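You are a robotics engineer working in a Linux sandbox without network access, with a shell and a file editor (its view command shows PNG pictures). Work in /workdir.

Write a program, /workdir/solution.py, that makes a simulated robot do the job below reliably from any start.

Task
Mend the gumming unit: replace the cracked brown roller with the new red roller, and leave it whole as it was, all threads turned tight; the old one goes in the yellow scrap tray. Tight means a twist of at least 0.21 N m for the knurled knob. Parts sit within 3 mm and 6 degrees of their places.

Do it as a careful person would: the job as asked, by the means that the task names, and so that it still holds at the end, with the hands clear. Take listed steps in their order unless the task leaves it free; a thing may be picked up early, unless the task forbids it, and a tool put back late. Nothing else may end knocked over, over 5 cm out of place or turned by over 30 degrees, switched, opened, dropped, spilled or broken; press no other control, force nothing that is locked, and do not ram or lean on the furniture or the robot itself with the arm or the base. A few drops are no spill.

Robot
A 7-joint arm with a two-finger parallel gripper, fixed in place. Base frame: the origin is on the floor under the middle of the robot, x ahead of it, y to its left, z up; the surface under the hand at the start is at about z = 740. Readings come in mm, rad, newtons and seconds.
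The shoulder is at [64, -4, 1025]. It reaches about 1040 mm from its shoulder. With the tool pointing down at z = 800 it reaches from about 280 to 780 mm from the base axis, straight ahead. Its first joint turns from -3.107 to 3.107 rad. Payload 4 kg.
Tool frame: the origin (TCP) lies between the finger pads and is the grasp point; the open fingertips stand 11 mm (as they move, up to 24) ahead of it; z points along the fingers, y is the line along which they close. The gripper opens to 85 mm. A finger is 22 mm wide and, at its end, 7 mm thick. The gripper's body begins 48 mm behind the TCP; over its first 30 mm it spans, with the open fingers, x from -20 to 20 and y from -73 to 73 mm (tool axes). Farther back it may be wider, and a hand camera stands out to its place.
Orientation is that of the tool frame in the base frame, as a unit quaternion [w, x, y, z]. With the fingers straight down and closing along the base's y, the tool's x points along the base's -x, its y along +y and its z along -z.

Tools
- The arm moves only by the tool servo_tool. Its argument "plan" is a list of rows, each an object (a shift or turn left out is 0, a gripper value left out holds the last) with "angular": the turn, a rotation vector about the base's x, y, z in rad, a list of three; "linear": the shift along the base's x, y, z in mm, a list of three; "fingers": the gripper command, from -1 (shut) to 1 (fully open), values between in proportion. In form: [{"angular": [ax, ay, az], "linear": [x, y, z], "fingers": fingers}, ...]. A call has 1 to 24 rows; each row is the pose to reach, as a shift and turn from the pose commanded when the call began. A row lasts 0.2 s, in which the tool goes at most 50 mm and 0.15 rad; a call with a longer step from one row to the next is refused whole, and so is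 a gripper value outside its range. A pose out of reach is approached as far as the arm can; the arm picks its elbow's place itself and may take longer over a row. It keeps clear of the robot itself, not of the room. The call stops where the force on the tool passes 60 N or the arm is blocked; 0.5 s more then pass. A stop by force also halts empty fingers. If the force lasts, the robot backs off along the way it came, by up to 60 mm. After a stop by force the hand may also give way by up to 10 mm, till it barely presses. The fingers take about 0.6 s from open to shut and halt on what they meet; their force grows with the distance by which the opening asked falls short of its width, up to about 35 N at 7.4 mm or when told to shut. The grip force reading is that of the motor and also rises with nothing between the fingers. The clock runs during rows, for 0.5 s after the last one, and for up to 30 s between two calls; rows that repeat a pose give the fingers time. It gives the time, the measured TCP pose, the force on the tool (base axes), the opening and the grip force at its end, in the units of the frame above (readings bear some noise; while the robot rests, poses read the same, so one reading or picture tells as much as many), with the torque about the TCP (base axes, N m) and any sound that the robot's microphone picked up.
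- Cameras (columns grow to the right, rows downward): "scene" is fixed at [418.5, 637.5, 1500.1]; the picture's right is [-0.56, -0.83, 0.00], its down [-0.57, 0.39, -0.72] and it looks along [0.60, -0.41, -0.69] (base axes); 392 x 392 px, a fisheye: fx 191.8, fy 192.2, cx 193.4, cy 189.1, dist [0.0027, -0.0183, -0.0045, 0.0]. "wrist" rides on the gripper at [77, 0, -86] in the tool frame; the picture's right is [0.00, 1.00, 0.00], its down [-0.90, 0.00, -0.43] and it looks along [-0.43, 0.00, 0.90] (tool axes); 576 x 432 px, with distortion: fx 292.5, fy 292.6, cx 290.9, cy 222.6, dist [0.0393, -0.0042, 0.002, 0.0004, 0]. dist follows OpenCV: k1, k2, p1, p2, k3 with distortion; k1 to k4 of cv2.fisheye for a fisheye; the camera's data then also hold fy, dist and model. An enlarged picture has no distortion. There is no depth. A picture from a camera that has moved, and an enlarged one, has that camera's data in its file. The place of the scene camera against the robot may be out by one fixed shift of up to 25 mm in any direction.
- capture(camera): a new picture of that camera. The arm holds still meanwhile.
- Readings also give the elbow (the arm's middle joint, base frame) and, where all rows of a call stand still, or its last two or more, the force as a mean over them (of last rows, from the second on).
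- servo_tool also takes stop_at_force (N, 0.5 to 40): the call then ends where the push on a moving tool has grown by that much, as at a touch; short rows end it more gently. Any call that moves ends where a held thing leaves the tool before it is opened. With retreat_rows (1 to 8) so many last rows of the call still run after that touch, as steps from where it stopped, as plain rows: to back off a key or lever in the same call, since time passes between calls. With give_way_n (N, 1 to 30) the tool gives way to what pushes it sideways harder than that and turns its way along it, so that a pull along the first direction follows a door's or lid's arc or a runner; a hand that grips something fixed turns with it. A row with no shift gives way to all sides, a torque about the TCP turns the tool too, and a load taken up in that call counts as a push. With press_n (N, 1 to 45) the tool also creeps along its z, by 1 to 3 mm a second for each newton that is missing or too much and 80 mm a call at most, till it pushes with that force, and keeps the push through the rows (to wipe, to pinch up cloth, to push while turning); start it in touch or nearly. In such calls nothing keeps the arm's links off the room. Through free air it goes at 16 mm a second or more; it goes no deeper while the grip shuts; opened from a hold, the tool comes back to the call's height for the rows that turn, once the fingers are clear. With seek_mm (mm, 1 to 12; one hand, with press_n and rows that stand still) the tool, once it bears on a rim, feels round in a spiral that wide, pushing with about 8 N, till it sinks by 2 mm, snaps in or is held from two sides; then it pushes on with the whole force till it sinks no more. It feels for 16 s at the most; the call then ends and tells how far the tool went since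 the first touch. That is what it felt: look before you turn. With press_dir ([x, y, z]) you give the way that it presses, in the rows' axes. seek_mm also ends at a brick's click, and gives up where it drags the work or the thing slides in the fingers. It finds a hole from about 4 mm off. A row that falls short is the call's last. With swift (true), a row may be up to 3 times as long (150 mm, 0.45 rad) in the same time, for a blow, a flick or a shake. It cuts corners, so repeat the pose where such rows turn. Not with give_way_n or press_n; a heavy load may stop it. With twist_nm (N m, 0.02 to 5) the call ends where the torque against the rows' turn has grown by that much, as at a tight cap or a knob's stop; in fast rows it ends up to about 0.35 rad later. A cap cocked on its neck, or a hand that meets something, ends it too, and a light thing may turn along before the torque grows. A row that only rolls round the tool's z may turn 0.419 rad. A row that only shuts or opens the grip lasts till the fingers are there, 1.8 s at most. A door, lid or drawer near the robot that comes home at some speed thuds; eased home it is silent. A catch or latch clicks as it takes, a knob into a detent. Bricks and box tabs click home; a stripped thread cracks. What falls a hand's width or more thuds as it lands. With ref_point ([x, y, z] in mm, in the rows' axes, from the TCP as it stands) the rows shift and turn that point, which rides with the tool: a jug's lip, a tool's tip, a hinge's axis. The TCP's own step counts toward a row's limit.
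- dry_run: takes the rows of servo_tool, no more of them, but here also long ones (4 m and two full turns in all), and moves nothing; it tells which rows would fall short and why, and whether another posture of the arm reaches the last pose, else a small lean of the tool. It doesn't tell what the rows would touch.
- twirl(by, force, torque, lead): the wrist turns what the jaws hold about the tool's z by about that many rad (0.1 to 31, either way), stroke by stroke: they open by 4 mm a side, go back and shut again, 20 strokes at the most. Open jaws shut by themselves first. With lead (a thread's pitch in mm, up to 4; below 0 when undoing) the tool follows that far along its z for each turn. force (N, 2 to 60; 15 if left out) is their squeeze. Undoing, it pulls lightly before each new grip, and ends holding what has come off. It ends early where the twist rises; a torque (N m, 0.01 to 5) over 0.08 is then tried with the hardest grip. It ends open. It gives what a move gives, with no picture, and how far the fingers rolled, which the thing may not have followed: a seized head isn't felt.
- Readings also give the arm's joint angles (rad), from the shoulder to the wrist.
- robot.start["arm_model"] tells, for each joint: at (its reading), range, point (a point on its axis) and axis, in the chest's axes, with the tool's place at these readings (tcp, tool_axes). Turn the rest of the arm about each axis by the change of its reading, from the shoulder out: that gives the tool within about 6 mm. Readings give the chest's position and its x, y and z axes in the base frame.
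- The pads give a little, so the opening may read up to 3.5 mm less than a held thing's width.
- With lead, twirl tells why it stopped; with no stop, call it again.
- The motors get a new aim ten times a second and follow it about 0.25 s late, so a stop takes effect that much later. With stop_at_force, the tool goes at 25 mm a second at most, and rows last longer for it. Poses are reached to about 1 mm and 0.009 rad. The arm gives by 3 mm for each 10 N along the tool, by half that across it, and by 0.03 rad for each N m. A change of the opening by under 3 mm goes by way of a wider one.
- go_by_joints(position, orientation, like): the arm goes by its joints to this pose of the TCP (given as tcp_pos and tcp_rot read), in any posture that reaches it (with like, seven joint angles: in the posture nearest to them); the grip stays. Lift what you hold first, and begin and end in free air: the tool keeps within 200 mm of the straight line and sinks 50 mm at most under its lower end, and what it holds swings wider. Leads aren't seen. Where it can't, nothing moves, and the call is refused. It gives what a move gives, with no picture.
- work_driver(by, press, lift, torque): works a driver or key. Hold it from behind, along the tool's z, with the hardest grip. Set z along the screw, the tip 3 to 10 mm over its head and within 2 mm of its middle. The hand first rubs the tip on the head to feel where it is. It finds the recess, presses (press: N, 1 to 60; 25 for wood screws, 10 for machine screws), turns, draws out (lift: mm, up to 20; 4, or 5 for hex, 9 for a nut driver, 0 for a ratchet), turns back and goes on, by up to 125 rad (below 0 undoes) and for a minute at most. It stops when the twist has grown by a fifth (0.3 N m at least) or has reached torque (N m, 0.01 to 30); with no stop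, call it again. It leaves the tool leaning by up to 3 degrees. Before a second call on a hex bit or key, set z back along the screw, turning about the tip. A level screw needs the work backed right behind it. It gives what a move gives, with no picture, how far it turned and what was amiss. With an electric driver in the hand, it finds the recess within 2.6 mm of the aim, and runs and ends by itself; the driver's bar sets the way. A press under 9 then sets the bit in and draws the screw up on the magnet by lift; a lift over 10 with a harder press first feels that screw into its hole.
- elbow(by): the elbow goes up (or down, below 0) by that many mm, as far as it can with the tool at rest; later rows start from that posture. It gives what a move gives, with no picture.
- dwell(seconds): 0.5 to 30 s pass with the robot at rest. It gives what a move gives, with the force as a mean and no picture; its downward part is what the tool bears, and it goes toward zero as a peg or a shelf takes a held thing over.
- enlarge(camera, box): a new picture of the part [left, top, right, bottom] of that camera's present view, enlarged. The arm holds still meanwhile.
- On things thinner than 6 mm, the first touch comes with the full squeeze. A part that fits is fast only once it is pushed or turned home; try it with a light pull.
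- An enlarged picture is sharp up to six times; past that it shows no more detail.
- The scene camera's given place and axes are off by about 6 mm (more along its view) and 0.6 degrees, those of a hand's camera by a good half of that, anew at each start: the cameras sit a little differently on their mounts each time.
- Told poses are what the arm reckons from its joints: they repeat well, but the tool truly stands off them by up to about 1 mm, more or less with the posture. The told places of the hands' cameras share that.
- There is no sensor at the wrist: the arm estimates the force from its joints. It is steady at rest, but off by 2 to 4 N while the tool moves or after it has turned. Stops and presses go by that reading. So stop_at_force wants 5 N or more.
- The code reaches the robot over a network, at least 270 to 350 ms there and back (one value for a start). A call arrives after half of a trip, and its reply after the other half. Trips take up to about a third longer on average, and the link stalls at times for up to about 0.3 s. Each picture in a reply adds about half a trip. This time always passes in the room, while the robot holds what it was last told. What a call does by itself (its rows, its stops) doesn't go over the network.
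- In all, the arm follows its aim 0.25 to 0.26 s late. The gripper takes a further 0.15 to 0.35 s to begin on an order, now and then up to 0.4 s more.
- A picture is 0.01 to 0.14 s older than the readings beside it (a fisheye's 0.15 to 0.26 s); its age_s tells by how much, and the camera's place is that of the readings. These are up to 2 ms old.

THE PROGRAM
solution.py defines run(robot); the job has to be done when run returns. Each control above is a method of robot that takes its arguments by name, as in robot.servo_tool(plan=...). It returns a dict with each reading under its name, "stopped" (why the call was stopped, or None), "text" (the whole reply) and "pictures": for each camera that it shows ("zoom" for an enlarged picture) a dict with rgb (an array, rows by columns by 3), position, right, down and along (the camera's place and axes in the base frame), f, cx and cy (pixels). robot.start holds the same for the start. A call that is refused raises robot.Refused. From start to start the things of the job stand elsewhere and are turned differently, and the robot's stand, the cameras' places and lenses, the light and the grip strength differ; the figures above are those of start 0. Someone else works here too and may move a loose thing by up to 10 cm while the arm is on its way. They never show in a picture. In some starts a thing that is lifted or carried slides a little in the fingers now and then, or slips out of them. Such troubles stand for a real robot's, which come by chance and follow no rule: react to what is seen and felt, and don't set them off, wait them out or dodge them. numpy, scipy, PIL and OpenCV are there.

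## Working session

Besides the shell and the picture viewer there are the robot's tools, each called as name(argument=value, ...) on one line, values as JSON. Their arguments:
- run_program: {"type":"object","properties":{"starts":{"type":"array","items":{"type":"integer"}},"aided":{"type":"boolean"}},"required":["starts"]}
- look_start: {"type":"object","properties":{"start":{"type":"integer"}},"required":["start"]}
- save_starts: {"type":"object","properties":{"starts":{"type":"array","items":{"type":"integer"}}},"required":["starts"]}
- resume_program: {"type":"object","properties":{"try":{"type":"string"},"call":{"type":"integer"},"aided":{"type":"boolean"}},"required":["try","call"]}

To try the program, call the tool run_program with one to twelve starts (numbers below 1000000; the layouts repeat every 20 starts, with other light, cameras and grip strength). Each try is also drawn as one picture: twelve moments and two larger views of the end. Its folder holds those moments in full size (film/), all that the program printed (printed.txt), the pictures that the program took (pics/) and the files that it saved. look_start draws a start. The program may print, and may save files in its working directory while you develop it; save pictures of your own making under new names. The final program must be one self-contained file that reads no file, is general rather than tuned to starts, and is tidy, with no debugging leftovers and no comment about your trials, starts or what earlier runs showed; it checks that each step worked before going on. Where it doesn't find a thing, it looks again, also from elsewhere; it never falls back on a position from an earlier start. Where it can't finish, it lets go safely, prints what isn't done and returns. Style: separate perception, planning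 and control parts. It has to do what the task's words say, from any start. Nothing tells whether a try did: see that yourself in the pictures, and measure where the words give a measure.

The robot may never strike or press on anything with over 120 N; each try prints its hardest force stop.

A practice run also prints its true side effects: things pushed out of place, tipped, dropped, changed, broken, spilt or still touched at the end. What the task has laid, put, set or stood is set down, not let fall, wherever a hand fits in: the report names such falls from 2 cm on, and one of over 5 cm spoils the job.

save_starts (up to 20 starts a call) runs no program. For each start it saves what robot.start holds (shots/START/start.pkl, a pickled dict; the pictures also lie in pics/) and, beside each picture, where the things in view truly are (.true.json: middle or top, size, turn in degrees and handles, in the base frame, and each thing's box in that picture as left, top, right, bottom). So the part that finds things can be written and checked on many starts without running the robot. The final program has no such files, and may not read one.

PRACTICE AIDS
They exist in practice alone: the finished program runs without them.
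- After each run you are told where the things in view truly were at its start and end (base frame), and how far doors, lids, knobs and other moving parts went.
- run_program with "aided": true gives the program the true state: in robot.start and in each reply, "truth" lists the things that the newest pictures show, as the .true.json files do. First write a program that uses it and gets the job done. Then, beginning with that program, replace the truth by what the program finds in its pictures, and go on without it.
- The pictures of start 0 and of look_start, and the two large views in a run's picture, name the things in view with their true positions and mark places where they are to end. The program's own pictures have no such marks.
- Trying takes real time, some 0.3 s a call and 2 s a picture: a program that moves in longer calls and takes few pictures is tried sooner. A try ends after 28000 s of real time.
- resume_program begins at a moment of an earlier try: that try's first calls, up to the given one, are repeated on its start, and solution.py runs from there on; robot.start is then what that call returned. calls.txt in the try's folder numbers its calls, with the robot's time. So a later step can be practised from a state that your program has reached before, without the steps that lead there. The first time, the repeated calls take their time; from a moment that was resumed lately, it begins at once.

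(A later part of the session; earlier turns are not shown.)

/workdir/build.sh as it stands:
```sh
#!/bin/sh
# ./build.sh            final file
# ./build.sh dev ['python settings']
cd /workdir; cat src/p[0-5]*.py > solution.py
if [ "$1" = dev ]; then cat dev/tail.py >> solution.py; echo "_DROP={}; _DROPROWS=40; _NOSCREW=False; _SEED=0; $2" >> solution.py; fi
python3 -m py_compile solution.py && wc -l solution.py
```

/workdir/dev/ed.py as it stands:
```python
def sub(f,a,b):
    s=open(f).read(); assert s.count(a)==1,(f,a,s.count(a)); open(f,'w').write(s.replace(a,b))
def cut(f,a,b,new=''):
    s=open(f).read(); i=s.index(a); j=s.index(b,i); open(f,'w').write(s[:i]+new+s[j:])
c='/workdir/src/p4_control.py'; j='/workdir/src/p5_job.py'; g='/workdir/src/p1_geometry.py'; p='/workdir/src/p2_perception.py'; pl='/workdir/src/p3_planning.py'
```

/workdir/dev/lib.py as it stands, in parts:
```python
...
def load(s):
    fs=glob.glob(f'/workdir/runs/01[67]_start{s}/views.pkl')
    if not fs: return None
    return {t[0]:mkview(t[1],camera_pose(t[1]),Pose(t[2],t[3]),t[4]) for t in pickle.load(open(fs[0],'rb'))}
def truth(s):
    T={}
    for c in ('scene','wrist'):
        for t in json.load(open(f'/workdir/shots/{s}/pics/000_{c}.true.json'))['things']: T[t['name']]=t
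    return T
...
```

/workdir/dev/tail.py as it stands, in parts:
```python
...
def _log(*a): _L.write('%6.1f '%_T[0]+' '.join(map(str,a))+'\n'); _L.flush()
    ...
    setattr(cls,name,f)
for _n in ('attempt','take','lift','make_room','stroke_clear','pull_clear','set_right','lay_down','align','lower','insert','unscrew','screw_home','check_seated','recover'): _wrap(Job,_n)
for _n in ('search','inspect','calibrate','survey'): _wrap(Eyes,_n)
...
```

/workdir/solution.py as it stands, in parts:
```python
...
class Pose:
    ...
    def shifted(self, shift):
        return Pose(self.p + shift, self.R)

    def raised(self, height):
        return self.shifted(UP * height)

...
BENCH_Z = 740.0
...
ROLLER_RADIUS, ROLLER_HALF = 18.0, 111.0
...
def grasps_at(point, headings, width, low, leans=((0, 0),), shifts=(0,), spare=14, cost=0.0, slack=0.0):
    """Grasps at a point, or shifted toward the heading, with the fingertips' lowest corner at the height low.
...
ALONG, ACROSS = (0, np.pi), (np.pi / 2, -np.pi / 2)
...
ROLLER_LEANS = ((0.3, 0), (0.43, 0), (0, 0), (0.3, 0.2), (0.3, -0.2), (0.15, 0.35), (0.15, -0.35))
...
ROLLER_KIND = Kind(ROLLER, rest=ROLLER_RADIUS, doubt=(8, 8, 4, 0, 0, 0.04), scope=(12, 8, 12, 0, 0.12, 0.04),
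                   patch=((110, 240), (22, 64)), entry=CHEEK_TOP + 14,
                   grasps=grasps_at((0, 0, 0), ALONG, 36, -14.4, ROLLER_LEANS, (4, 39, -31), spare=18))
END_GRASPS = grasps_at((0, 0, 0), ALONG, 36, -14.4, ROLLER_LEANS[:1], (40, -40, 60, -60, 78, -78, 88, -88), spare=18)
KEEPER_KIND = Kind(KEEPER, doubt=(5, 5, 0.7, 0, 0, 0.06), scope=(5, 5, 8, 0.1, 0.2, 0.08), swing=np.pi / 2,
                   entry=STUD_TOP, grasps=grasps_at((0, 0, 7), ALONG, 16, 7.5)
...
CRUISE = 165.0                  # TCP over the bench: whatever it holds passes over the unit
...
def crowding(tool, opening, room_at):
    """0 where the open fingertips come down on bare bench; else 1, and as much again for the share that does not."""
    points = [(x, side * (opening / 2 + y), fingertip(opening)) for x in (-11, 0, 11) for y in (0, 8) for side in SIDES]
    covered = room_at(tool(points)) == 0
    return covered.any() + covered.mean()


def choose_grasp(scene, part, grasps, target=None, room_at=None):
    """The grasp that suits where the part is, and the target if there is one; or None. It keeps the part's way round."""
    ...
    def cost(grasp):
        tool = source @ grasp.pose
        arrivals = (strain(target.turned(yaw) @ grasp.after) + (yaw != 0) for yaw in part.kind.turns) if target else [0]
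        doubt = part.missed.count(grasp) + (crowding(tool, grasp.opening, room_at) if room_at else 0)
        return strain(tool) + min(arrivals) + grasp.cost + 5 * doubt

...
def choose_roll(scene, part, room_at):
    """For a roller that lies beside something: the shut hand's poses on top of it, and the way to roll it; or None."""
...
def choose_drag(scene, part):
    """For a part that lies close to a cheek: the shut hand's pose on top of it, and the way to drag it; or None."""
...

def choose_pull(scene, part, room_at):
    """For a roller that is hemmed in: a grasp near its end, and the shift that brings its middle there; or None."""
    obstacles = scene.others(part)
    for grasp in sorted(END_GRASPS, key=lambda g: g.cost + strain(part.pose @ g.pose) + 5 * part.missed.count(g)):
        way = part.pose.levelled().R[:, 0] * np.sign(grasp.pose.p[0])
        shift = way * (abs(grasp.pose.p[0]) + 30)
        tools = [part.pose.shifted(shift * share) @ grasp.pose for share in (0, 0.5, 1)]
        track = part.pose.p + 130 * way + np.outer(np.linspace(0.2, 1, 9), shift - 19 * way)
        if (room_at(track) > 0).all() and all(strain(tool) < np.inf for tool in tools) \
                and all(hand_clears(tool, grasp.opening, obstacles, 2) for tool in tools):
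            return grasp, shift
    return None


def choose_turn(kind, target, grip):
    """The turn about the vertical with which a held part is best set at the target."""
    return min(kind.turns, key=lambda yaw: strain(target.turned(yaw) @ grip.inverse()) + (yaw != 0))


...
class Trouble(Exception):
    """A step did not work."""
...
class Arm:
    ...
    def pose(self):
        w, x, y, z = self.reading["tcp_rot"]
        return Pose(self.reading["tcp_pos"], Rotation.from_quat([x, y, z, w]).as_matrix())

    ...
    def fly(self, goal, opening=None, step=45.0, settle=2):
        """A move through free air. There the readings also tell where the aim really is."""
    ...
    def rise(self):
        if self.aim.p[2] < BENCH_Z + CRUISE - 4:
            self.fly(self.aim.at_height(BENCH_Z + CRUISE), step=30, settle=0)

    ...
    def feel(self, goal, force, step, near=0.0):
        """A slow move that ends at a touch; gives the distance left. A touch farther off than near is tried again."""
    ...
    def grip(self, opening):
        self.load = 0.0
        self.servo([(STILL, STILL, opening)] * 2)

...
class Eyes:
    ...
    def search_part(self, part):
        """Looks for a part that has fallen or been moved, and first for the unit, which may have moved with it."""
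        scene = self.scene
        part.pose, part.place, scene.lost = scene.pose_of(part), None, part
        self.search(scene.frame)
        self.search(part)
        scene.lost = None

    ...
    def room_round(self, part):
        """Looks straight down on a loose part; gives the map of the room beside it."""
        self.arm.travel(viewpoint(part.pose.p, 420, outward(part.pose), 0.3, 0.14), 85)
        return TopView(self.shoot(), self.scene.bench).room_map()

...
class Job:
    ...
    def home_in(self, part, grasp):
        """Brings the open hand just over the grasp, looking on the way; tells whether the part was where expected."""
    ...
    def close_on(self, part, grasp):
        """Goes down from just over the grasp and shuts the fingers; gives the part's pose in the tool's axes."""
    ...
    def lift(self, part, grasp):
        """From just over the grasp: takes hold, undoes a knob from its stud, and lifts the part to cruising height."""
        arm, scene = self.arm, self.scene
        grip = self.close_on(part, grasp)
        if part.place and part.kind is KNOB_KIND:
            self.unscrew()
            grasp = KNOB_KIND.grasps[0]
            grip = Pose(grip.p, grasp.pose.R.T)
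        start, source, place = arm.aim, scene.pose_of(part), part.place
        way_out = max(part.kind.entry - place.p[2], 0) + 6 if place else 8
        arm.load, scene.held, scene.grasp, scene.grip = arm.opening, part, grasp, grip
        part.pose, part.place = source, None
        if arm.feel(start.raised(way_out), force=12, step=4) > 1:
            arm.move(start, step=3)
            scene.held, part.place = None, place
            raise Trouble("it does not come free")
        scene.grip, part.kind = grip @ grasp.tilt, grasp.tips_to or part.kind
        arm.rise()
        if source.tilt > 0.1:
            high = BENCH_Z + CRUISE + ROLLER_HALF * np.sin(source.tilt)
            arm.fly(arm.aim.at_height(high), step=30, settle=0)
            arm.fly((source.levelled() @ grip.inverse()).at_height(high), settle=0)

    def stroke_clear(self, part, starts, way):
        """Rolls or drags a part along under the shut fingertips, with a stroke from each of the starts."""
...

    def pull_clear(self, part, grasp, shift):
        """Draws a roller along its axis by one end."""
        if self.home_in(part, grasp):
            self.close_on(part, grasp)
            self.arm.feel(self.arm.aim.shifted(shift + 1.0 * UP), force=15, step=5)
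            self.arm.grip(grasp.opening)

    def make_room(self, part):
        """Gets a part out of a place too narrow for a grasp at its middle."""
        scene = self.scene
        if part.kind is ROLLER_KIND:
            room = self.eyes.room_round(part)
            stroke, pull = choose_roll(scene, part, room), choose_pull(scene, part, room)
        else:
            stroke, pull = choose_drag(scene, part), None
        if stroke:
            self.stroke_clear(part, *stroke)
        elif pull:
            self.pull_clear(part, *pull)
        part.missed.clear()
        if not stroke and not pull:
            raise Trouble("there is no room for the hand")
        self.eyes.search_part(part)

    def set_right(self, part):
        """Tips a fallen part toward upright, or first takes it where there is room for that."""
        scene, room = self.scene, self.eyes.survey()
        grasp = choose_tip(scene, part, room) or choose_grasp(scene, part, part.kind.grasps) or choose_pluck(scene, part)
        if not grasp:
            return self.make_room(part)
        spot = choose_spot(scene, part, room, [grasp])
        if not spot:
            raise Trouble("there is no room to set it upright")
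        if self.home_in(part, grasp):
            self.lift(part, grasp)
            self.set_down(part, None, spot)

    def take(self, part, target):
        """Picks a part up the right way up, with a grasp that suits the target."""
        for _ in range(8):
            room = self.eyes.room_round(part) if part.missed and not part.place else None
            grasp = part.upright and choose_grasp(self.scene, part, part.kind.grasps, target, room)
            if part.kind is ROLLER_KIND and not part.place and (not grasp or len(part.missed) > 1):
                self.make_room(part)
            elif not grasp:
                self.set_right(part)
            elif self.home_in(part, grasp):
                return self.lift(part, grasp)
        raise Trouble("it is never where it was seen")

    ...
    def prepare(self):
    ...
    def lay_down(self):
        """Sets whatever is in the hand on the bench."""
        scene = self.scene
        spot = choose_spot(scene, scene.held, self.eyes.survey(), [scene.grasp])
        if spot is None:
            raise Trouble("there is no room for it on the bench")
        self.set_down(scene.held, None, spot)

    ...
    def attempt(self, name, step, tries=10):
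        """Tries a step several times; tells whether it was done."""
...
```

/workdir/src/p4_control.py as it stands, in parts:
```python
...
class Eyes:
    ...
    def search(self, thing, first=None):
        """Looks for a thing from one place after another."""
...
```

View /workdir/dev/o.png

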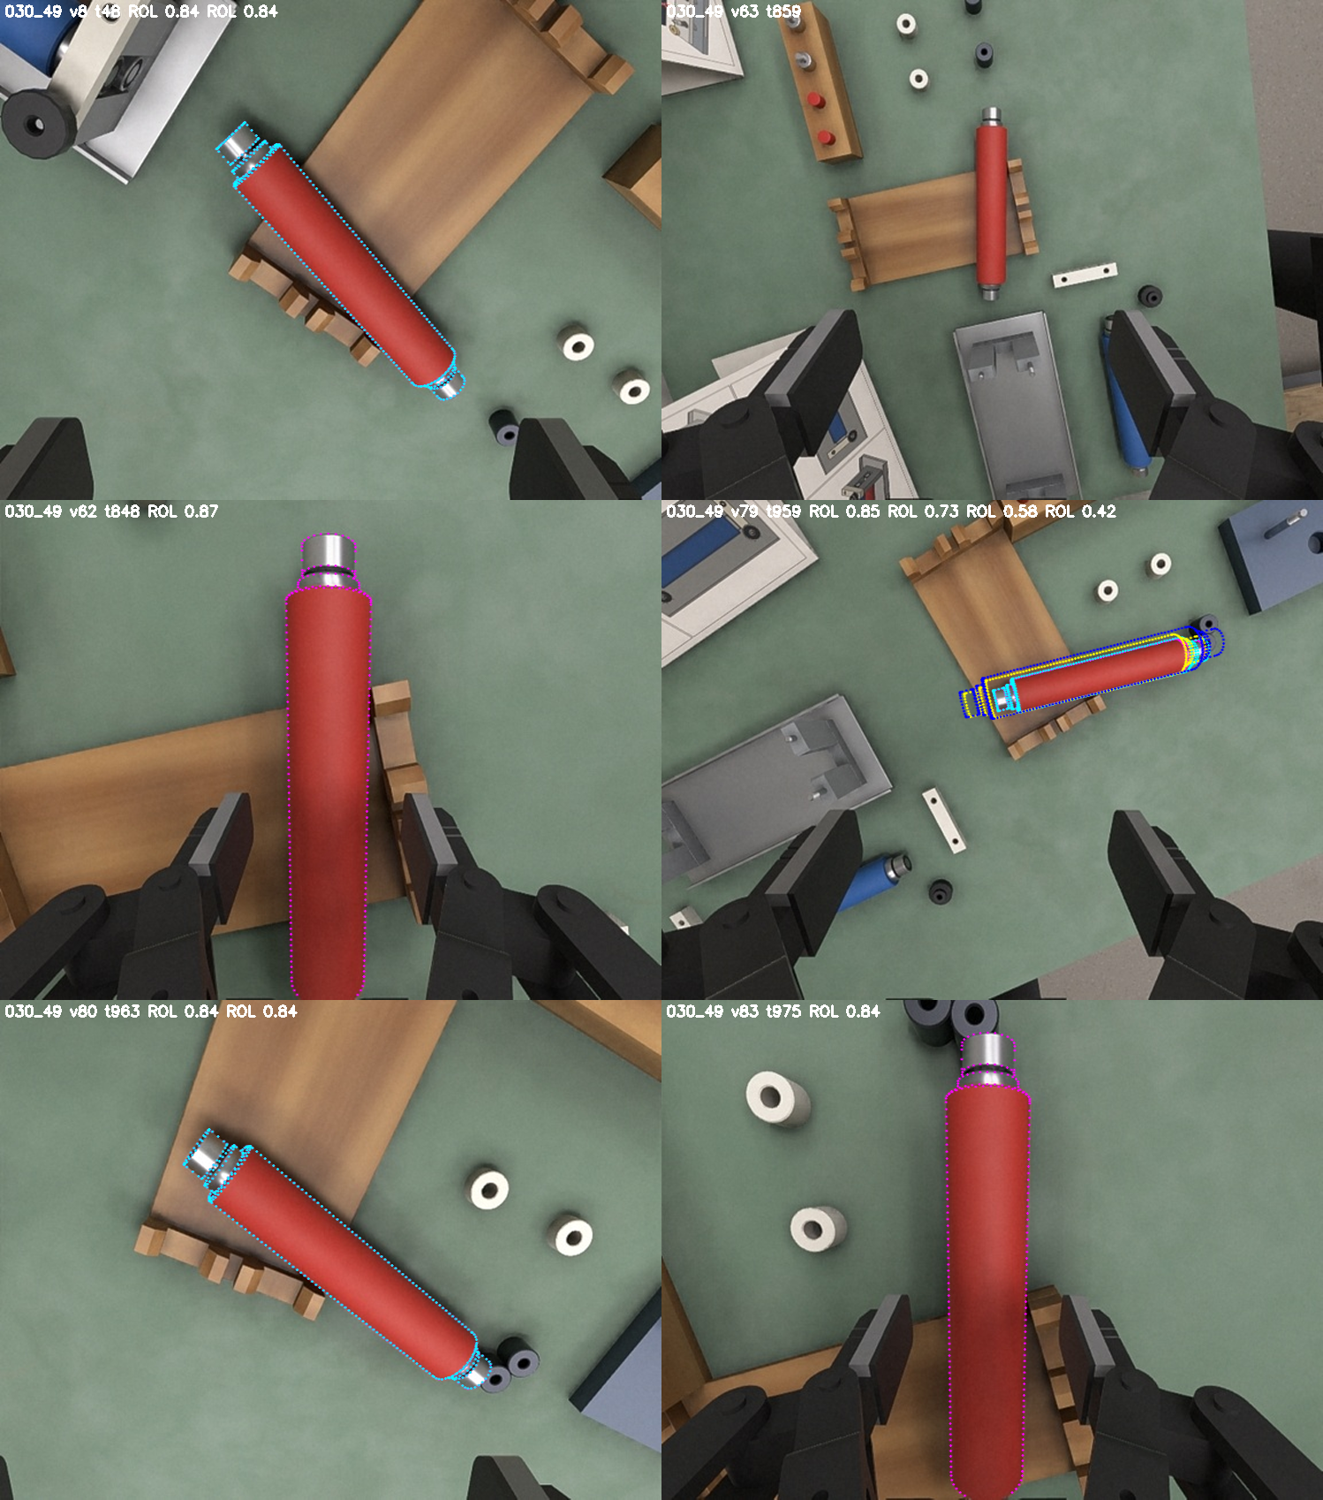

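```bash
cd /workdir/dev; cat > t27.py <<'E'
from vlib import *
import re
for s in range(60):
    try: T=truth(s); t=T.get('red roller'); a=t and (t['centre'],t['yaw'])
    except Exception: a='-'
    seen=[]
    for f in sorted(glob.glob(f'/workdir/runs/0[23]*_start{s}/log.txt')):
        m=[re.search(r'array\((\[.*?\])\), (-?\d+)',l) for l in open(f) if 'INSPECTED True red' in l]
        if m: seen.append((f.split('/')[3][:3],np.round(eval(m[0][1])).tolist(),m[0][2]))
    if a!='-' or seen: print(s,a,seen[-1:])
E
python3 t27.py
```

```text
0 ([413.0, -92.0, 758.0], -79.0) []
1 ([638.0, -426.0, 767.0], 12.0) [('023', [639.0, -424.0, 767.0], '12')]
2 ([677.0, 312.0, 764.0], -60.0) [('021', [676.0, 312.0, 764.0], '120')]
3 ([671.0, -299.0, 764.0], -132.0) []
4 ([644.0, -346.0, 764.0], -25.0) [('026', [644.0, -346.0, 763.0], '155')]
5 ([155.0, -696.0, 764.0], -154.0) [('021', [155.0, -696.0, 765.0], '26')]
6 ([555.0, -181.0, 767.0], 13.0) [('023', [555.0, -181.0, 768.0], '13')]
7 ([526.0, -358.0, 764.0], -65.0) [('026', [523.0, -358.0, 762.0], '116')]
8 ([606.0, -340.0, 764.0], 93.0) [('021', [605.0, -341.0, 763.0], '93')]
9 ([609.0, -268.0, 764.0], 78.0) [('023', [609.0, -268.0, 763.0], '78')]
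10 ([640.0, -198.0, 758.0], -3.0) [('021', [640.0, -198.0, 758.0], '177')]
11 ([582.0, -449.0, 767.0], -5.0) [('023', [582.0, -450.0, 767.0], '175')]
12 ([575.0, -381.0, 764.0], -18.0) [('023', [575.0, -380.0, 765.0], '162')]
13 ([731.0, 158.0, 767.0], 39.0) [('026', [730.0, 158.0, 766.0], '39')]
14 ([604.0, -345.0, 767.0], 12.0) [('023', [603.0, -345.0, 767.0], '12')]
15 ([564.0, -411.0, 764.0], -99.0) [('023', [564.0, -410.0, 764.0], '81')]
16 ([524.0, -414.0, 764.0], 120.0) []
17 ([489.0, -60.0, 758.0], -63.0) []
18 ([513.0, -436.0, 764.0], -146.0) []
19 ([443.0, -341.0, 764.0], -141.0) []
20 ([413.0, -92.0, 758.0], -79.0) [('025', [414.0, -93.0, 758.0], '101')]
21 ([638.0, -426.0, 767.0], 12.0) []
22 ([677.0, 312.0, 764.0], -60.0) []
23 ([671.0, -299.0, 764.0], -132.0) [('025', [672.0, -300.0, 763.0], '48')]
24 ([644.0, -346.0, 764.0], -25.0) []
25 ([155.0, -696.0, 764.0], -154.0) []
26 ([555.0, -181.0, 767.0], 13.0) []
27 ([526.0, -358.0, 764.0], -65.0) []
28 ([606.0, -340.0, 764.0], 93.0) []
29 ([609.0, -268.0, 764.0], 78.0) []
30 ([640.0, -198.0, 758.0], -3.0) []
31 ([582.0, -449.0, 767.0], -5.0) [('025', [582.0, -450.0, 767.0], '175')]
32 ([575.0, -381.0, 764.0], -18.0) [('025', [574.0, -380.0, 763.0], '162')]
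33 ([731.0, 158.0, 767.0], 39.0) []
34 ([604.0, -345.0, 767.0], 12.0) []
35 ([564.0, -410.0, 764.0], -99.0) [('025', [565.0, -411.0, 763.0], '81')]
36 ([524.0, -414.0, 764.0], 120.0) [('025', [524.0, -414.0, 763.0], '120')]
37 ([489.0, -60.0, 758.0], -63.0) []
38 ([513.0, -436.0, 764.0], -146.0) [('025', [513.0, -436.0, 763.0], '34')]
39 ([443.0, -341.0, 764.0], -141.0) []
40 ([413.0, -92.0, 758.0], -79.0) []
41 ([638.0, -426.0, 767.0], 12.0) [('030', [640.0, -424.0, 767.0], '12')]
42 ([677.0, 312.0, 764.0], -60.0) [('030', [677.0, 311.0, 763.0], '120')]
43 ([671.0, -299.0, 764.0], -132.0) [('030', [671.0, -299.0, 763.0], '48')]
44 ([644.0, -346.0, 764.0], -25.0) []
45 ([155.0, -696.0, 764.0], -154.0) [('030', [155.0, -694.0, 763.0], '26')]
46 ([555.0, -181.0, 767.0], 13.0) [('030', [555.0, -181.0, 766.0], '12')]
47 ([526.0, -358.0, 764.0], -65.0) []
48 ([606.0, -340.0, 764.0], 93.0) []
49 ([609.0, -268.0, 764.0], 78.0) [('030', [608.0, -268.0, 763.0], '78')]
50 ([640.0, -198.0, 758.0], -3.0) []
51 ([582.0, -449.0, 767.0], -5.0) []
52 ([575.0, -381.0, 764.0], -18.0) []
53 ([731.0, 158.0, 767.0], 39.0) []
54 ([604.0, -345.0, 767.0], 12.0) [('030', [603.0, -346.0, 766.0], '12')]
55 ([564.0, -410.0, 764.0], -99.0) []
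56 ([524.0, -414.0, 764.0], 120.0) []
57 ([489.0, -60.0, 758.0], -63.0) [('030', [489.0, -59.0, 758.0], '117')]
58 ([513.0, -436.0, 764.0], -146.0) []
59 ([443.0, -341.0, 764.0], -141.0) []
```

```bash
cd /workdir; for f in runs/0[23]*_start*/log.txt; do n=$(grep -c "fingers met" $f); r=$(grep -cE "LIFT red" $f); m=$(grep -cE "MAKE_ROOM red" $f); [ "$r" != 0 ] && echo -n "$(basename $(dirname $f)):lift$r,room$m,met$n  "; done; echo; grep -E "red roller|fingers met|TOUCH" runs/024_start9/log.txt | awk '/fit the red/{f=1} f' | head -12 | cut -c1-170; python3 - <<'E'
import json
for t in json.load(open('/workdir/shots/9/pics/000_scene.true.json'))['things']: print(t)
E
```

```text
021_start10:lift1,room0,met0  021_start13:lift1,room0,met0  021_start2:lift1,room0,met0  023_start1:lift2,room0,met0  023_start14:lift1,room0,met0  023_start6:lift1,room0,met0  025_start23:lift1,room0,met0  025_start31:lift3,room0,met0  025_start32:lift1,room0,met0  025_start35:lift1,room0,met0  025_start36:lift2,room0,met0  025_start38:lift6,room1,met6  026_start13:lift1,room0,met0  026_start4:lift1,room0,met0  026_start7:lift1,room0,met0  029_start38:lift3,room0,met2  030_start41:lift1,room0,met0  030_start42:lift2,room0,met0  030_start43:lift2,room0,met0  030_start45:lift3,room0,met0  030_start49:lift5,room3,met12  030_start54:lift1,room0,met0  030_start57:lift1,room0,met0  
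{'name': 'red roller', 'centre': [609.0, -268.0, 764.0], 'size': [222.0, 36.0, 36.0], 'yaw': 78.0, 'tilt': 0, 'foot_top_z': [746.0, 782.0], 'box': [333, 251, 370, 278]}
{'name': 'blue roller', 'centre': [630.0, 10.0, 814.0], 'size': [222.0, 36.0, 36.0], 'yaw': -90.0, 'tilt': 0, 'foot_top_z': [796.0, 832.0], 'box': [290, 252, 333, 270]}
{'name': 'bearing keeper', 'centre': [630.0, 115.0, 833.0], 'size': [16.0, 80.0, 14.0], 'yaw': -90.0, 'tilt': 0, 'foot_top_z': [826.0, 840.0], 'box': [288, 251, 302, 268]}
{'name': 'bearing keeper', 'centre': [630.0, -95.0, 833.0], 'size': [16.0, 80.0, 14.0], 'yaw': -90.0, 'tilt': 0, 'foot_top_z': [826.0, 840.0], 'box': [325, 246, 340, 265]}
{'name': 'knurled knob', 'centre': [603.0, 115.0, 849.0], 'size': [28.0, 27.0, 18.0], 'yaw': -90.0, 'tilt': 0, 'foot_top_z': [840.0, 858.0], 'box': [295, 256, 303, 264]}
{'name': 'knurled knob', 'centre': [603.0, -95.0, 849.0], 'size': [28.0, 27.0, 18.0], 'yaw': -90.0, 'tilt': 0, 'foot_top_z': [840.0, 858.0], 'box': [333, 252, 340, 259]}
{'name': 'cracked brown roller', 'centre': [630.0, 10.0, 778.0], 'size': [222.0, 36.0, 36.0], 'yaw': -90.0, 'tilt': 0, 'foot_top_z': [760.0, 796.0], 'box': [288, 258, 331, 276]}
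{'name': 'scrap', 'top': [690.0, 350.0, 744.0], 'size': [94.0, 264.0], 'yaw': -90.0}
```

```bash
cd /workdir; ./build.sh dev; cat >> solution.py <<'E'

def _run0(robot):
    job=Job(robot); job.prepare(); arm,sc,eyes=job.arm,job.scene,job.eyes; part=sc.new
    for sh in (50,62,78):
        gs=grasps_at((0,0,0),ALONG,36,-14.4,((0.3,0),),(sh,-sh),spare=18)
        g=choose_grasp(sc,part,gs)
        if not job.home_in(part,g): job.home_in(part,g)
        job.close_on(part,g); start=arm.aim; f0=robot.dwell(seconds=1)
        arm.fly(start.raised(120),step=30); f1=robot.dwell(seconds=1)
        def T():
            o=robot.capture(camera='wrist'); return [(t['centre'],t['yaw'],t['tilt']) for t in o['truth'] if t['name']=='red roller']
        a=T(); arm.fly(arm.aim.shifted((-60,0,0))); arm.fly(start.raised(120)); robot.dwell(seconds=10); b=T()
        print(sh,g.pose.p.round(),'F',f0['force'],f1['force'],'M',f0['moment'],f1['moment'],'grip',f1['grasp_force'],a,b)
        arm.fly(start.raised(40),step=20); arm.feel(start,force=8,step=4); arm.grip(54); arm.rise(); eyes.search_part(part)
E
```

```text
1856 solution.py
```

run_program(starts=[0,17,37], aided=true)

```text
start 0: the program ran to its end; ended at 236 s after 108 calls; force stops 0; side effects: none; picture: runs/034_start0/film.png
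truly, at the start (base frame, mm): red roller middle [413.0, -92.0, 758.0], turned -79.0 degrees; blue roller middle [580.0, -40.0, 814.0], turned -90.0 degrees; bearing keeper middle [580.0, 65.0, 833.0], turned -90.0 degrees; bearing keeper middle [580.0, -145.0, 833.0], turned -90.0 degrees; knurled knob middle [553.0, -145.0, 849.0], turned -90.0 degrees; cracked brown roller middle [580.0, -40.0, 778.0], turned -90.0 degrees; scrap top [640.0, 300.0, 744.0], turned -90.0 degrees; bench scale tare button middle [19.0, 427.0, 919.0], slid to -0.0 (shut 0.0, open 2.0)
truly, at the end (base frame, mm): red roller middle [416.0, -93.0, 758.0], turned -79.0 degrees; blue roller middle [580.0, -40.0, 814.0], turned -90.0 degrees; bearing keeper middle [580.0, 65.0, 833.0], turned -90.0 degrees; bearing keeper middle [580.0, -145.0, 833.0], turned -90.0 degrees; knurled knob middle [553.0, -145.0, 849.0], turned -90.0 degrees; cracked brown roller middle [580.0, -40.0, 778.0], turned -90.0 degrees; scrap top [640.0, 300.0, 744.0], turned -90.0 degrees; roller frame middle [580.0, -40.0, 796.0], turned -90.0 degrees; roller cradle middle [630.0, -310.0, 755.0], turned 0.0 degrees
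truly, parts that move: bench scale tare button slides from 0 (shut) to 2 (open) mm: -0 at the start, -0 to -0 on the way, -0 at the end
50 [-47.   0.  11.] F [-0.1, 1.0, 0.3] [0.5, 1.7, -4.4] M [-1.15, -0.07, 0.25] [-0.65, 0.17, 0.08] grip 34.6 [([413.0, -92.0, 878.0], -79.0, 0)] [([413.0, -92.0, 878.0], -79.0, 0)]
62 [-59.   0.  11.] F [-0.7, -1.1, 0.1] [-0.2, -0.9, -2.6] M [-0.22, -0.39, 0.18] [0.04, -0.12, -0.02] grip 34.7 [([415.0, -93.0, 878.0], -78.0, 0)] [([415.0, -93.0, 878.0], -78.0, 0)]
78 [-75.   0.  11.] F [0.8, 1.2, 0.9] [-1.2, 0.5, -4.5] M [-0.21, 0.11, -0.14] [-0.19, -0.22, -0.01] grip 34.6 [([416.0, -93.0, 879.0], -79.0, 1)] [([415.0, -93.0, 879.0], -79.0, 1)]

start 17: the program ran to its end; ended at 263 s after 122 calls; force stops 0; side effects: none; picture: runs/034_start17/film.png
truly, at the start (base frame, mm): red roller middle [489.0, -60.0, 758.0], turned -63.0 degrees; blue roller middle [630.0, -40.0, 814.0], turned -90.0 degrees; bearing keeper middle [630.0, 65.0, 833.0], turned -90.0 degrees; bearing keeper middle [630.0, -145.0, 833.0], turned -90.0 degrees; knurled knob middle [603.0, 65.0, 849.0], turned -90.0 degrees; knurled knob middle [603.0, -145.0, 849.0], turned -90.0 degrees; cracked brown roller middle [630.0, -40.0, 778.0], turned -90.0 degrees; scrap top [690.0, 300.0, 744.0], turned -90.0 degrees; roller frame middle [630.0, -40.0, 796.0], turned -90.0 degrees
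truly, at the end (base frame, mm): red roller middle [474.0, -11.0, 758.0], turned -63.0 degrees; blue roller middle [630.0, -40.0, 814.0], turned -90.0 degrees; bearing keeper middle [630.0, 65.0, 833.0], turned -90.0 degrees; bearing keeper middle [630.0, -145.0, 833.0], turned -90.0 degrees; knurled knob middle [603.0, 65.0, 849.0], turned -90.0 degrees; knurled knob middle [603.0, -145.0, 849.0], turned -90.0 degrees; cracked brown roller middle [630.0, -40.0, 778.0], turned -90.0 degrees; scrap top [690.0, 300.0, 744.0], turned -90.0 degrees; roller frame middle [630.0, -40.0, 796.0], turned -90.0 degrees; roller cradle middle [680.0, -310.0, 755.0], turned 0.0 degrees
50 [-47.   0.  11.] F [-0.9, 1.7, -1.4] [0.3, 0.7, -4.4] M [-0.2, -0.3, 0.2] [-0.16, -0.04, 0.09] grip 47.0 [([489.0, -60.0, 878.0], -63.0, 0)] [([489.0, -60.0, 878.0], -63.0, 0)]
62 [-59.   0.  11.] F [0.1, 1.4, 0.8] [1.3, -0.7, -4.0] M [-0.34, -0.02, 0.03] [-0.19, 0.12, -0.01] grip 47.7 [([489.0, -60.0, 878.0], -63.0, 1)] [([489.0, -60.0, 878.0], -63.0, 0)]
78 [-75.   0.  11.] F [-0.7, 2.4, 1.5] [0.3, 0.0, -4.4] M [-0.44, -0.05, -0.04] [-0.22, -0.03, -0.16] grip 48.1 [([472.0, -11.0, 879.0], -63.0, 5)] [([472.0, -11.0, 878.0], -63.0, 5)]

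start 37: the program ran to its end; ended at 249 s after 108 calls; force stops 0; side effects: none; picture: runs/034_start37/film.png
truly, at the start (base frame, mm): red roller middle [489.0, -60.0, 758.0], turned -63.0 degrees; blue roller middle [630.0, -40.0, 814.0], turned -90.0 degrees; bearing keeper middle [630.0, 65.0, 833.0], turned -90.0 degrees; bearing keeper middle [630.0, -145.0, 833.0], turned -90.0 degrees; knurled knob middle [603.0, 65.0, 849.0], turned -90.0 degrees; knurled knob middle [603.0, -145.0, 849.0], turned -90.0 degrees; cracked brown roller middle [630.0, -40.0, 778.0], turned -90.0 degrees; scrap top [690.0, 300.0, 744.0], turned -90.0 degrees; yellow scrap tray middle [690.0, 300.0, 755.0], turned -90.0 degrees
truly, at the end (base frame, mm): red roller middle [489.0, -61.0, 758.0], turned -63.0 degrees; blue roller middle [630.0, -40.0, 814.0], turned -90.0 degrees; bearing keeper middle [630.0, 65.0, 833.0], turned -90.0 degrees; bearing keeper middle [630.0, -145.0, 833.0], turned -90.0 degrees; knurled knob middle [603.0, 65.0, 849.0], turned -90.0 degrees; knurled knob middle [603.0, -145.0, 849.0], turned -90.0 degrees; cracked brown roller middle [630.0, -40.0, 778.0], turned -90.0 degrees; scrap top [690.0, 300.0, 744.0], turned -90.0 degrees; roller frame middle [630.0, -40.0, 796.0], turned -90.0 degrees; roller cradle middle [680.0, -310.0, 755.0], turned 0.0 degrees
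50 [-47.   0.  11.] F [1.9, -0.2, -0.4] [-0.1, -1.4, -5.3] M [-0.23, 0.28, 0.04] [-0.15, -0.07, -0.03] grip 41.6 [([489.0, -60.0, 877.0], -63.0, 0)] [([489.0, -60.0, 877.0], -63.0, 0)]
62 [-59.   0.  11.] F [-1.2, 0.1, 1.2] [-0.3, -1.2, -4.8] M [0.03, -0.14, 0.15] [-0.02, -0.13, 0.06] grip 41.5 [([488.0, -61.0, 878.0], -63.0, 0)] [([488.0, -61.0, 878.0], -62.0, 0)]
78 [-75.   0.  11.] F [0.5, 0.8, 1.7] [-2.1, 0.5, -3.3] M [-0.15, 0.02, -0.18] [-0.37, -0.27, -0.03] grip 41.8 [([488.0, -62.0, 878.0], -63.0, 1)] [([488.0, -61.0, 878.0], -62.0, 0)]
```

```bash
cd /workdir && cat > /tmp/e.py <<'E'
exec(open('/workdir/dev/ed.py').read())
sub(g,'''(4, 39, -31), spare=18))
END_GRASPS = grasps_at((0, 0, 0), ALONG, 36, -14.4, ROLLER_LEANS[:1], (40, -40, 60, -60, 78, -78, 88, -88), spare=18)
''','''(4, 39, -31, 62, -56, 81, -75), spare=18))
''')
cut(pl,'def choose_pull','def choose_turn')
cut(j,'    def pull_clear','    def set_right','''    def make_room(self, part):
        """Gets a part out of a place too narrow for a grasp."""
        scene = self.scene
        stroke = choose_roll(scene, part, self.eyes.room_round(part)) if part.kind is ROLLER_KIND else choose_drag(scene, part)
        part.missed.clear()
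        if not stroke:
            raise Trouble("there is no room for the hand")
        self.stroke_clear(part, *stroke)
        self.eyes.search_part(part)

''')
sub(j,'len(part.missed) > 1','len(part.missed) > 3')
sub(j,'high = BENCH_Z + CRUISE + ROLLER_HALF * np.sin(source.tilt)','high = BENCH_Z + CRUISE + (ROLLER_HALF + abs(grasp.pose.p[0])) * np.sin(source.tilt)')
sub(pl,'''        doubt = part.missed.count(grasp) + (crowding(tool, grasp.opening, room_at) if room_at else 0)
''','''        doubt = sum(0.5 * (miss is grasp) + (np.linalg.norm(miss.pose.p - grasp.pose.p) < 15) for miss in part.missed)
        doubt += crowding(tool, grasp.opening, room_at) if room_at else 0
''')
sub('/workdir/dev/tail.py',"'pull_clear',","")
E
python3 /tmp/e.py; ./build.sh dev; cat >> solution.py <<'E'

def _run0(robot):
    job=Job(robot); job.prepare(); arm,sc,eyes=job.arm,job.scene,job.eyes; part=sc.new
    eyes.room_round(part); _log('ROOMVIEW',len(_V)-1,part.pose.p.tolist(),part.pose.yaw,sc.bench)
    def step():
        if not sc.held: job.take(part,sc.frame.pose@part.seat)
        print('grasp',sc.grasp.pose.p.round(),round(sc.grasp.cost,2))
        if sc.grasp not in part.kind.plain_grasps:
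            job.lay_down(); job.take(part,sc.frame.pose@part.seat); print('regrasp',sc.grasp.pose.p.round(),round(sc.grasp.cost,2))
    job.attempt('take red',step); job.attempt('withdraw',job.withdraw,tries=2)
E
```

```text
1828 solution.py
```

run_program(starts=[9,18,19,8,3,12,15,16,5,2], aided=true)

```text
start 9: the program ran to its end; ended at 170 s after 85 calls; force stops 0; side effects: none; picture: runs/035_start9/film.png
truly, at the start (base frame, mm): red roller middle [609.0, -268.0, 764.0], turned 78.0 degrees; blue roller middle [630.0, 10.0, 814.0], turned -90.0 degrees; bearing keeper middle [630.0, 115.0, 833.0], turned -90.0 degrees; bearing keeper middle [630.0, -95.0, 833.0], turned -90.0 degrees; knurled knob middle [603.0, 115.0, 849.0], turned -90.0 degrees; knurled knob middle [603.0, -95.0, 849.0], turned -90.0 degrees; cracked brown roller middle [630.0, 10.0, 778.0], turned -90.0 degrees; scrap top [690.0, 350.0, 744.0], turned -90.0 degrees
truly, at the end (base frame, mm): red roller middle [540.0, 230.0, 758.0], turned 180.0 degrees; blue roller middle [630.0, 10.0, 814.0], turned -90.0 degrees; bearing keeper middle [630.0, 115.0, 833.0], turned -90.0 degrees; bearing keeper middle [630.0, -95.0, 833.0], turned -90.0 degrees; knurled knob middle [603.0, 115.0, 849.0], turned -90.0 degrees; knurled knob middle [603.0, -95.0, 849.0], turned -90.0 degrees; cracked brown roller middle [630.0, 10.0, 778.0], turned -90.0 degrees; scrap top [690.0, 350.0, 744.0], turned -90.0 degrees; yellow scrap tray middle [690.0, 350.0, 755.0], turned -90.0 degrees; roller frame middle [630.0, 10.0, 796.0], turned -90.0 degrees
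take red: the fingers met something on the way down
grasp [-78.   0.  11.] 5.13
regrasp [-1. -0. 11.] 0.0

start 18: the program ran to its end; ended at 110 s after 52 calls; force stops 0; side effects: none; picture: runs/035_start18/film.png
truly, at the start (base frame, mm): red roller middle [513.0, -436.0, 764.0], turned -146.0 degrees; blue roller middle [630.0, -140.0, 814.0], turned -90.0 degrees; bearing keeper middle [630.0, -35.0, 833.0], turned -90.0 degrees; bearing keeper middle [630.0, -245.0, 833.0], turned -90.0 degrees; knurled knob middle [603.0, -245.0, 849.0], turned -90.0 degrees; cracked brown roller middle [630.0, -140.0, 778.0], turned -90.0 degrees; scrap top [690.0, 200.0, 744.0], turned -90.0 degrees
truly, at the end (base frame, mm): red roller middle [550.0, 81.0, 758.0], turned -180.0 degrees; blue roller middle [630.0, -140.0, 814.0], turned -90.0 degrees; bearing keeper middle [630.0, -35.0, 833.0], turned -90.0 degrees; knurled knob middle [603.0, -35.0, 849.0], turned -90.0 degrees; cracked brown roller middle [630.0, -140.0, 778.0], turned -90.0 degrees; scrap top [690.0, 200.0, 744.0], turned -90.0 degrees; yellow scrap tray middle [690.0, 200.0, 755.0], turned -90.0 degrees; roller frame middle [630.0, -140.0, 796.0], turned -90.0 degrees
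grasp [ 1.  0. 11.] 0.0

start 19: the program ran to its end; ended at 109 s after 50 calls; force stops 0; side effects: none; picture: runs/035_start19/film.png
truly, at the start (base frame, mm): red roller middle [443.0, -341.0, 764.0], turned -141.0 degrees; blue roller middle [580.0, -40.0, 814.0], turned -90.0 degrees; bearing keeper middle [580.0, 65.0, 833.0], turned -90.0 degrees; bearing keeper middle [580.0, -145.0, 833.0], turned -90.0 degrees; knurled knob middle [553.0, 65.0, 849.0], turned -90.0 degrees; knurled knob middle [553.0, -145.0, 849.0], turned -90.0 degrees; cracked brown roller middle [580.0, -40.0, 778.0], turned -90.0 degrees; scrap top [640.0, 300.0, 744.0], turned -90.0 degrees; roller frame middle [580.0, -40.0, 796.0], turned -90.0 degrees
truly, at the end (base frame, mm): red roller middle [489.0, 181.0, 758.0], turned 180.0 degrees; blue roller middle [580.0, -40.0, 814.0], turned -90.0 degrees; bearing keeper middle [580.0, 65.0, 833.0], turned -90.0 degrees; bearing keeper middle [580.0, -145.0, 833.0], turned -90.0 degrees; knurled knob middle [553.0, 65.0, 849.0], turned -90.0 degrees; knurled knob middle [553.0, -145.0, 849.0], turned -90.0 degrees; cracked brown roller middle [580.0, -40.0, 778.0], turned -90.0 degrees; scrap top [640.0, 300.0, 744.0], turned -90.0 degrees; yellow scrap tray middle [640.0, 300.0, 755.0], turned -90.0 degrees; roller frame middle [580.0, -40.0, 796.0], turned -90.0 degrees
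grasp [ 1.  0. 11.] 0.0

start 8: the program ran to its end; ended at 108 s after 50 calls; force stops 0; side effects: none; picture: runs/035_start8/film.png
truly, at the start (base frame, mm): red roller middle [606.0, -340.0, 764.0], turned 93.0 degrees; blue roller middle [580.0, -40.0, 814.0], turned -90.0 degrees; bearing keeper middle [580.0, 65.0, 833.0], turned -90.0 degrees; bearing keeper middle [580.0, -145.0, 833.0], turned -90.0 degrees; knurled knob middle [553.0, 65.0, 849.0], turned -90.0 degrees; knurled knob middle [553.0, -145.0, 849.0], turned -90.0 degrees; cracked brown roller middle [580.0, -40.0, 778.0], turned -90.0 degrees; scrap top [640.0, 300.0, 744.0], turned -90.0 degrees; roller frame middle [580.0, -40.0, 796.0], turned -90.0 degrees
truly, at the end (base frame, mm): red roller middle [490.0, 180.0, 758.0], turned -180.0 degrees; blue roller middle [580.0, -40.0, 814.0], turned -90.0 degrees; bearing keeper middle [580.0, 65.0, 833.0], turned -90.0 degrees; bearing keeper middle [580.0, -145.0, 833.0], turned -90.0 degrees; knurled knob middle [553.0, 65.0, 849.0], turned -90.0 degrees; knurled knob middle [553.0, -145.0, 849.0], turned -90.0 degrees; cracked brown roller middle [580.0, -40.0, 778.0], turned -90.0 degrees; scrap top [640.0, 300.0, 744.0], turned -90.0 degrees; yellow scrap tray middle [640.0, 300.0, 755.0], turned -90.0 degrees; roller frame middle [580.0, -40.0, 796.0], turned -90.0 degrees
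grasp [-1. -0. 11.] 0.0

start 3: the program ran to its end; ended at 108 s after 50 calls; force stops 0; side effects: none; picture: runs/035_start3/film.png
truly, at the start (base frame, mm): red roller middle [671.0, -299.0, 764.0], turned -132.0 degrees; blue roller middle [680.0, 10.0, 814.0], turned -90.0 degrees; bearing keeper middle [680.0, 115.0, 833.0], turned -90.0 degrees; bearing keeper middle [680.0, -95.0, 833.0], turned -90.0 degrees; knurled knob middle [653.0, 115.0, 849.0], turned -90.0 degrees; knurled knob middle [653.0, -95.0, 849.0], turned -90.0 degrees; cracked brown roller middle [680.0, 10.0, 778.0], turned -90.0 degrees; scrap top [740.0, 350.0, 744.0], turned -90.0 degrees
truly, at the end (base frame, mm): red roller middle [570.0, 240.0, 758.0], turned -180.0 degrees; blue roller middle [680.0, 10.0, 814.0], turned -90.0 degrees; bearing keeper middle [680.0, 115.0, 833.0], turned -90.0 degrees; bearing keeper middle [680.0, -95.0, 833.0], turned -90.0 degrees; knurled knob middle [653.0, 115.0, 849.0], turned -90.0 degrees; knurled knob middle [653.0, -95.0, 849.0], turned -90.0 degrees; cracked brown roller middle [680.0, 10.0, 778.0], turned -90.0 degrees; scrap top [740.0, 350.0, 744.0], turned -90.0 degrees; yellow scrap tray middle [740.0, 350.0, 755.0], turned -90.0 degrees; roller frame middle [680.0, 10.0, 796.0], turned -90.0 degrees
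grasp [ 1.  0. 11.] 0.0

start 12: the program ran to its end; ended at 107 s after 50 calls; force stops 0; side effects: none; picture: runs/035_start12/film.png
truly, at the start (base frame, mm): red roller middle [575.0, -381.0, 764.0], turned -18.0 degrees; blue roller middle [530.0, -140.0, 814.0], turned -90.0 degrees; bearing keeper middle [530.0, -35.0, 833.0], turned -90.0 degrees; bearing keeper middle [530.0, -245.0, 833.0], turned -90.0 degrees; knurled knob middle [503.0, -35.0, 849.0], turned -90.0 degrees; knurled knob middle [503.0, -245.0, 849.0], turned -90.0 degrees; cracked brown roller middle [530.0, -140.0, 778.0], turned -90.0 degrees; scrap top [590.0, 200.0, 744.0], turned -90.0 degrees; yellow scrap tray middle [590.0, 200.0, 755.0], turned -90.0 degrees; roller frame middle [530.0, -140.0, 796.0], turned -90.0 degrees
truly, at the end (base frame, mm): red roller middle [549.0, 70.0, 758.0], turned 0.0 degrees; blue roller middle [530.0, -140.0, 814.0], turned -90.0 degrees; bearing keeper middle [530.0, -35.0, 833.0], turned -90.0 degrees; bearing keeper middle [530.0, -245.0, 833.0], turned -90.0 degrees; knurled knob middle [503.0, -35.0, 849.0], turned -90.0 degrees; knurled knob middle [503.0, -245.0, 849.0], turned -90.0 degrees; cracked brown roller middle [530.0, -140.0, 778.0], turned -90.0 degrees; scrap top [590.0, 200.0, 744.0], turned -90.0 degrees; yellow scrap tray middle [590.0, 200.0, 755.0], turned -90.0 degrees; roller frame middle [530.0, -140.0, 796.0], turned -90.0 degrees; roller leaflet middle [848.0, -163.0, 873.0], turned -88.0 degrees
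grasp [-1. -0. 11.] 0.0

start 15: the program ran to its end; ended at 107 s after 50 calls; force stops 0; side effects: none; picture: runs/035_start15/film.png
truly, at the start (base frame, mm): red roller middle [564.0, -411.0, 764.0], turned -99.0 degrees; blue roller middle [530.0, -140.0, 814.0], turned -90.0 degrees; bearing keeper middle [530.0, -35.0, 833.0], turned -90.0 degrees; bearing keeper middle [530.0, -245.0, 833.0], turned -90.0 degrees; knurled knob middle [503.0, -35.0, 849.0], turned -90.0 degrees; knurled knob middle [503.0, -245.0, 849.0], turned -90.0 degrees; cracked brown roller middle [530.0, -140.0, 778.0], turned -90.0 degrees; scrap top [590.0, 200.0, 744.0], turned -90.0 degrees; roller frame middle [530.0, -140.0, 796.0], turned -90.0 degrees
truly, at the end (base frame, mm): red roller middle [549.0, 70.0, 758.0], turned 0.0 degrees; blue roller middle [530.0, -140.0, 814.0], turned -90.0 degrees; bearing keeper middle [530.0, -35.0, 833.0], turned -90.0 degrees; bearing keeper middle [530.0, -245.0, 833.0], turned -90.0 degrees; knurled knob middle [503.0, -35.0, 849.0], turned -90.0 degrees; knurled knob middle [503.0, -245.0, 849.0], turned -90.0 degrees; cracked brown roller middle [530.0, -140.0, 778.0], turned -90.0 degrees; scrap top [590.0, 200.0, 744.0], turned -90.0 degrees; yellow scrap tray middle [590.0, 200.0, 755.0], turned -90.0 degrees; roller frame middle [530.0, -140.0, 796.0], turned -90.0 degrees; roller leaflet middle [849.0, -156.0, 873.0], turned -82.0 degrees
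grasp [-1. -0. 11.] 0.0

start 16: the program ran to its end; ended at 106 s after 50 calls; force stops 0; side effects: none; picture: runs/035_start16/film.png
truly, at the start (base frame, mm): red roller middle [524.0, -414.0, 764.0], turned 120.0 degrees; blue roller middle [580.0, -140.0, 814.0], turned -90.0 degrees; bearing keeper middle [580.0, -35.0, 833.0], turned -90.0 degrees; bearing keeper middle [580.0, -245.0, 833.0], turned -90.0 degrees; knurled knob middle [553.0, -35.0, 849.0], turned -90.0 degrees; knurled knob middle [553.0, -245.0, 849.0], turned -90.0 degrees; cracked brown roller middle [580.0, -140.0, 778.0], turned -90.0 degrees; scrap top [640.0, 200.0, 744.0], turned -90.0 degrees; roller cradle middle [514.0, -438.0, 755.0], turned -24.0 degrees; roller frame middle [580.0, -140.0, 796.0], turned -90.0 degrees
truly, at the end (base frame, mm): red roller middle [470.0, 92.0, 758.0], turned 180.0 degrees; blue roller middle [580.0, -140.0, 814.0], turned -90.0 degrees; bearing keeper middle [580.0, -35.0, 833.0], turned -90.0 degrees; bearing keeper middle [580.0, -245.0, 833.0], turned -90.0 degrees; knurled knob middle [553.0, -35.0, 849.0], turned -90.0 degrees; knurled knob middle [553.0, -245.0, 849.0], turned -90.0 degrees; cracked brown roller middle [580.0, -140.0, 778.0], turned -90.0 degrees; scrap top [640.0, 200.0, 744.0], turned -90.0 degrees; yellow scrap tray middle [640.0, 200.0, 755.0], turned -90.0 degrees; roller frame middle [580.0, -140.0, 796.0], turned -90.0 degrees; roller leaflet middle [799.0, -108.0, 873.0], turned -84.0 degrees
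grasp [-1. -0. 11.] 0.0

start 5: the program ran to its end; ended at 147 s after 73 calls; force stops 0; side effects: none; picture: runs/035_start5/film.png
truly, at the start (base frame, mm): red roller middle [155.0, -696.0, 764.0], turned -154.0 degrees; blue roller middle [346.0, -474.0, 814.0], turned -135.0 degrees; bearing keeper middle [421.0, -400.0, 833.0], turned -135.0 degrees; bearing keeper middle [272.0, -548.0, 833.0], turned -135.0 degrees; knurled knob middle [402.0, -380.0, 849.0], turned -135.0 degrees; knurled knob middle [253.0, -529.0, 849.0], turned -135.0 degrees; cracked brown roller middle [346.0, -474.0, 778.0], turned -135.0 degrees; scrap top [629.0, -276.0, 744.0], turned -135.0 degrees; roller frame middle [346.0, -474.0, 796.0], turned -135.0 degrees
truly, at the end (base frame, mm): red roller middle [446.0, -262.0, 758.0], turned -45.0 degrees; blue roller middle [346.0, -474.0, 814.0], turned -135.0 degrees; bearing keeper middle [421.0, -400.0, 833.0], turned -135.0 degrees; bearing keeper middle [272.0, -548.0, 833.0], turned -135.0 degrees; knurled knob middle [402.0, -380.0, 849.0], turned -135.0 degrees; cracked brown roller middle [346.0, -474.0, 778.0], turned -135.0 degrees; scrap top [629.0, -276.0, 744.0], turned -135.0 degrees; yellow scrap tray middle [629.0, -276.0, 755.0], turned -135.0 degrees; roller frame middle [346.0, -474.0, 796.0], turned -135.0 degrees
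grasp [ 1.  3. 16.] 1.2
regrasp [-1. -0. 11.] 0.0

start 2: the program ran to its end; ended at 154 s after 74 calls; force stops 0; side effects: none; picture: runs/035_start2/film.png
truly, at the start (base frame, mm): red roller middle [677.0, 312.0, 764.0], turned -60.0 degrees; blue roller middle [474.0, 488.0, 814.0], turned -45.0 degrees; bearing keeper middle [400.0, 562.0, 833.0], turned -45.0 degrees; bearing keeper middle [548.0, 414.0, 833.0], turned -45.0 degrees; knurled knob middle [380.0, 543.0, 849.0], turned -45.0 degrees; knurled knob middle [529.0, 395.0, 849.0], turned -45.0 degrees; cracked brown roller middle [474.0, 488.0, 778.0], turned -45.0 degrees; scrap top [276.0, 771.0, 744.0], turned -45.0 degrees
truly, at the end (base frame, mm): red roller middle [253.0, 580.0, 758.0], turned -135.0 degrees; blue roller middle [474.0, 488.0, 814.0], turned -45.0 degrees; bearing keeper middle [400.0, 562.0, 833.0], turned -45.0 degrees; knurled knob middle [380.0, 543.0, 849.0], turned -45.0 degrees; cracked brown roller middle [474.0, 488.0, 778.0], turned -45.0 degrees; scrap top [276.0, 771.0, 744.0], turned -45.0 degrees; yellow scrap tray middle [276.0, 771.0, 755.0], turned -45.0 degrees; roller frame middle [474.0, 488.0, 796.0], turned -45.0 degrees
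grasp [-1.  3. 16.] 1.2
regrasp [ 1.  0. 11.] 0.0
```

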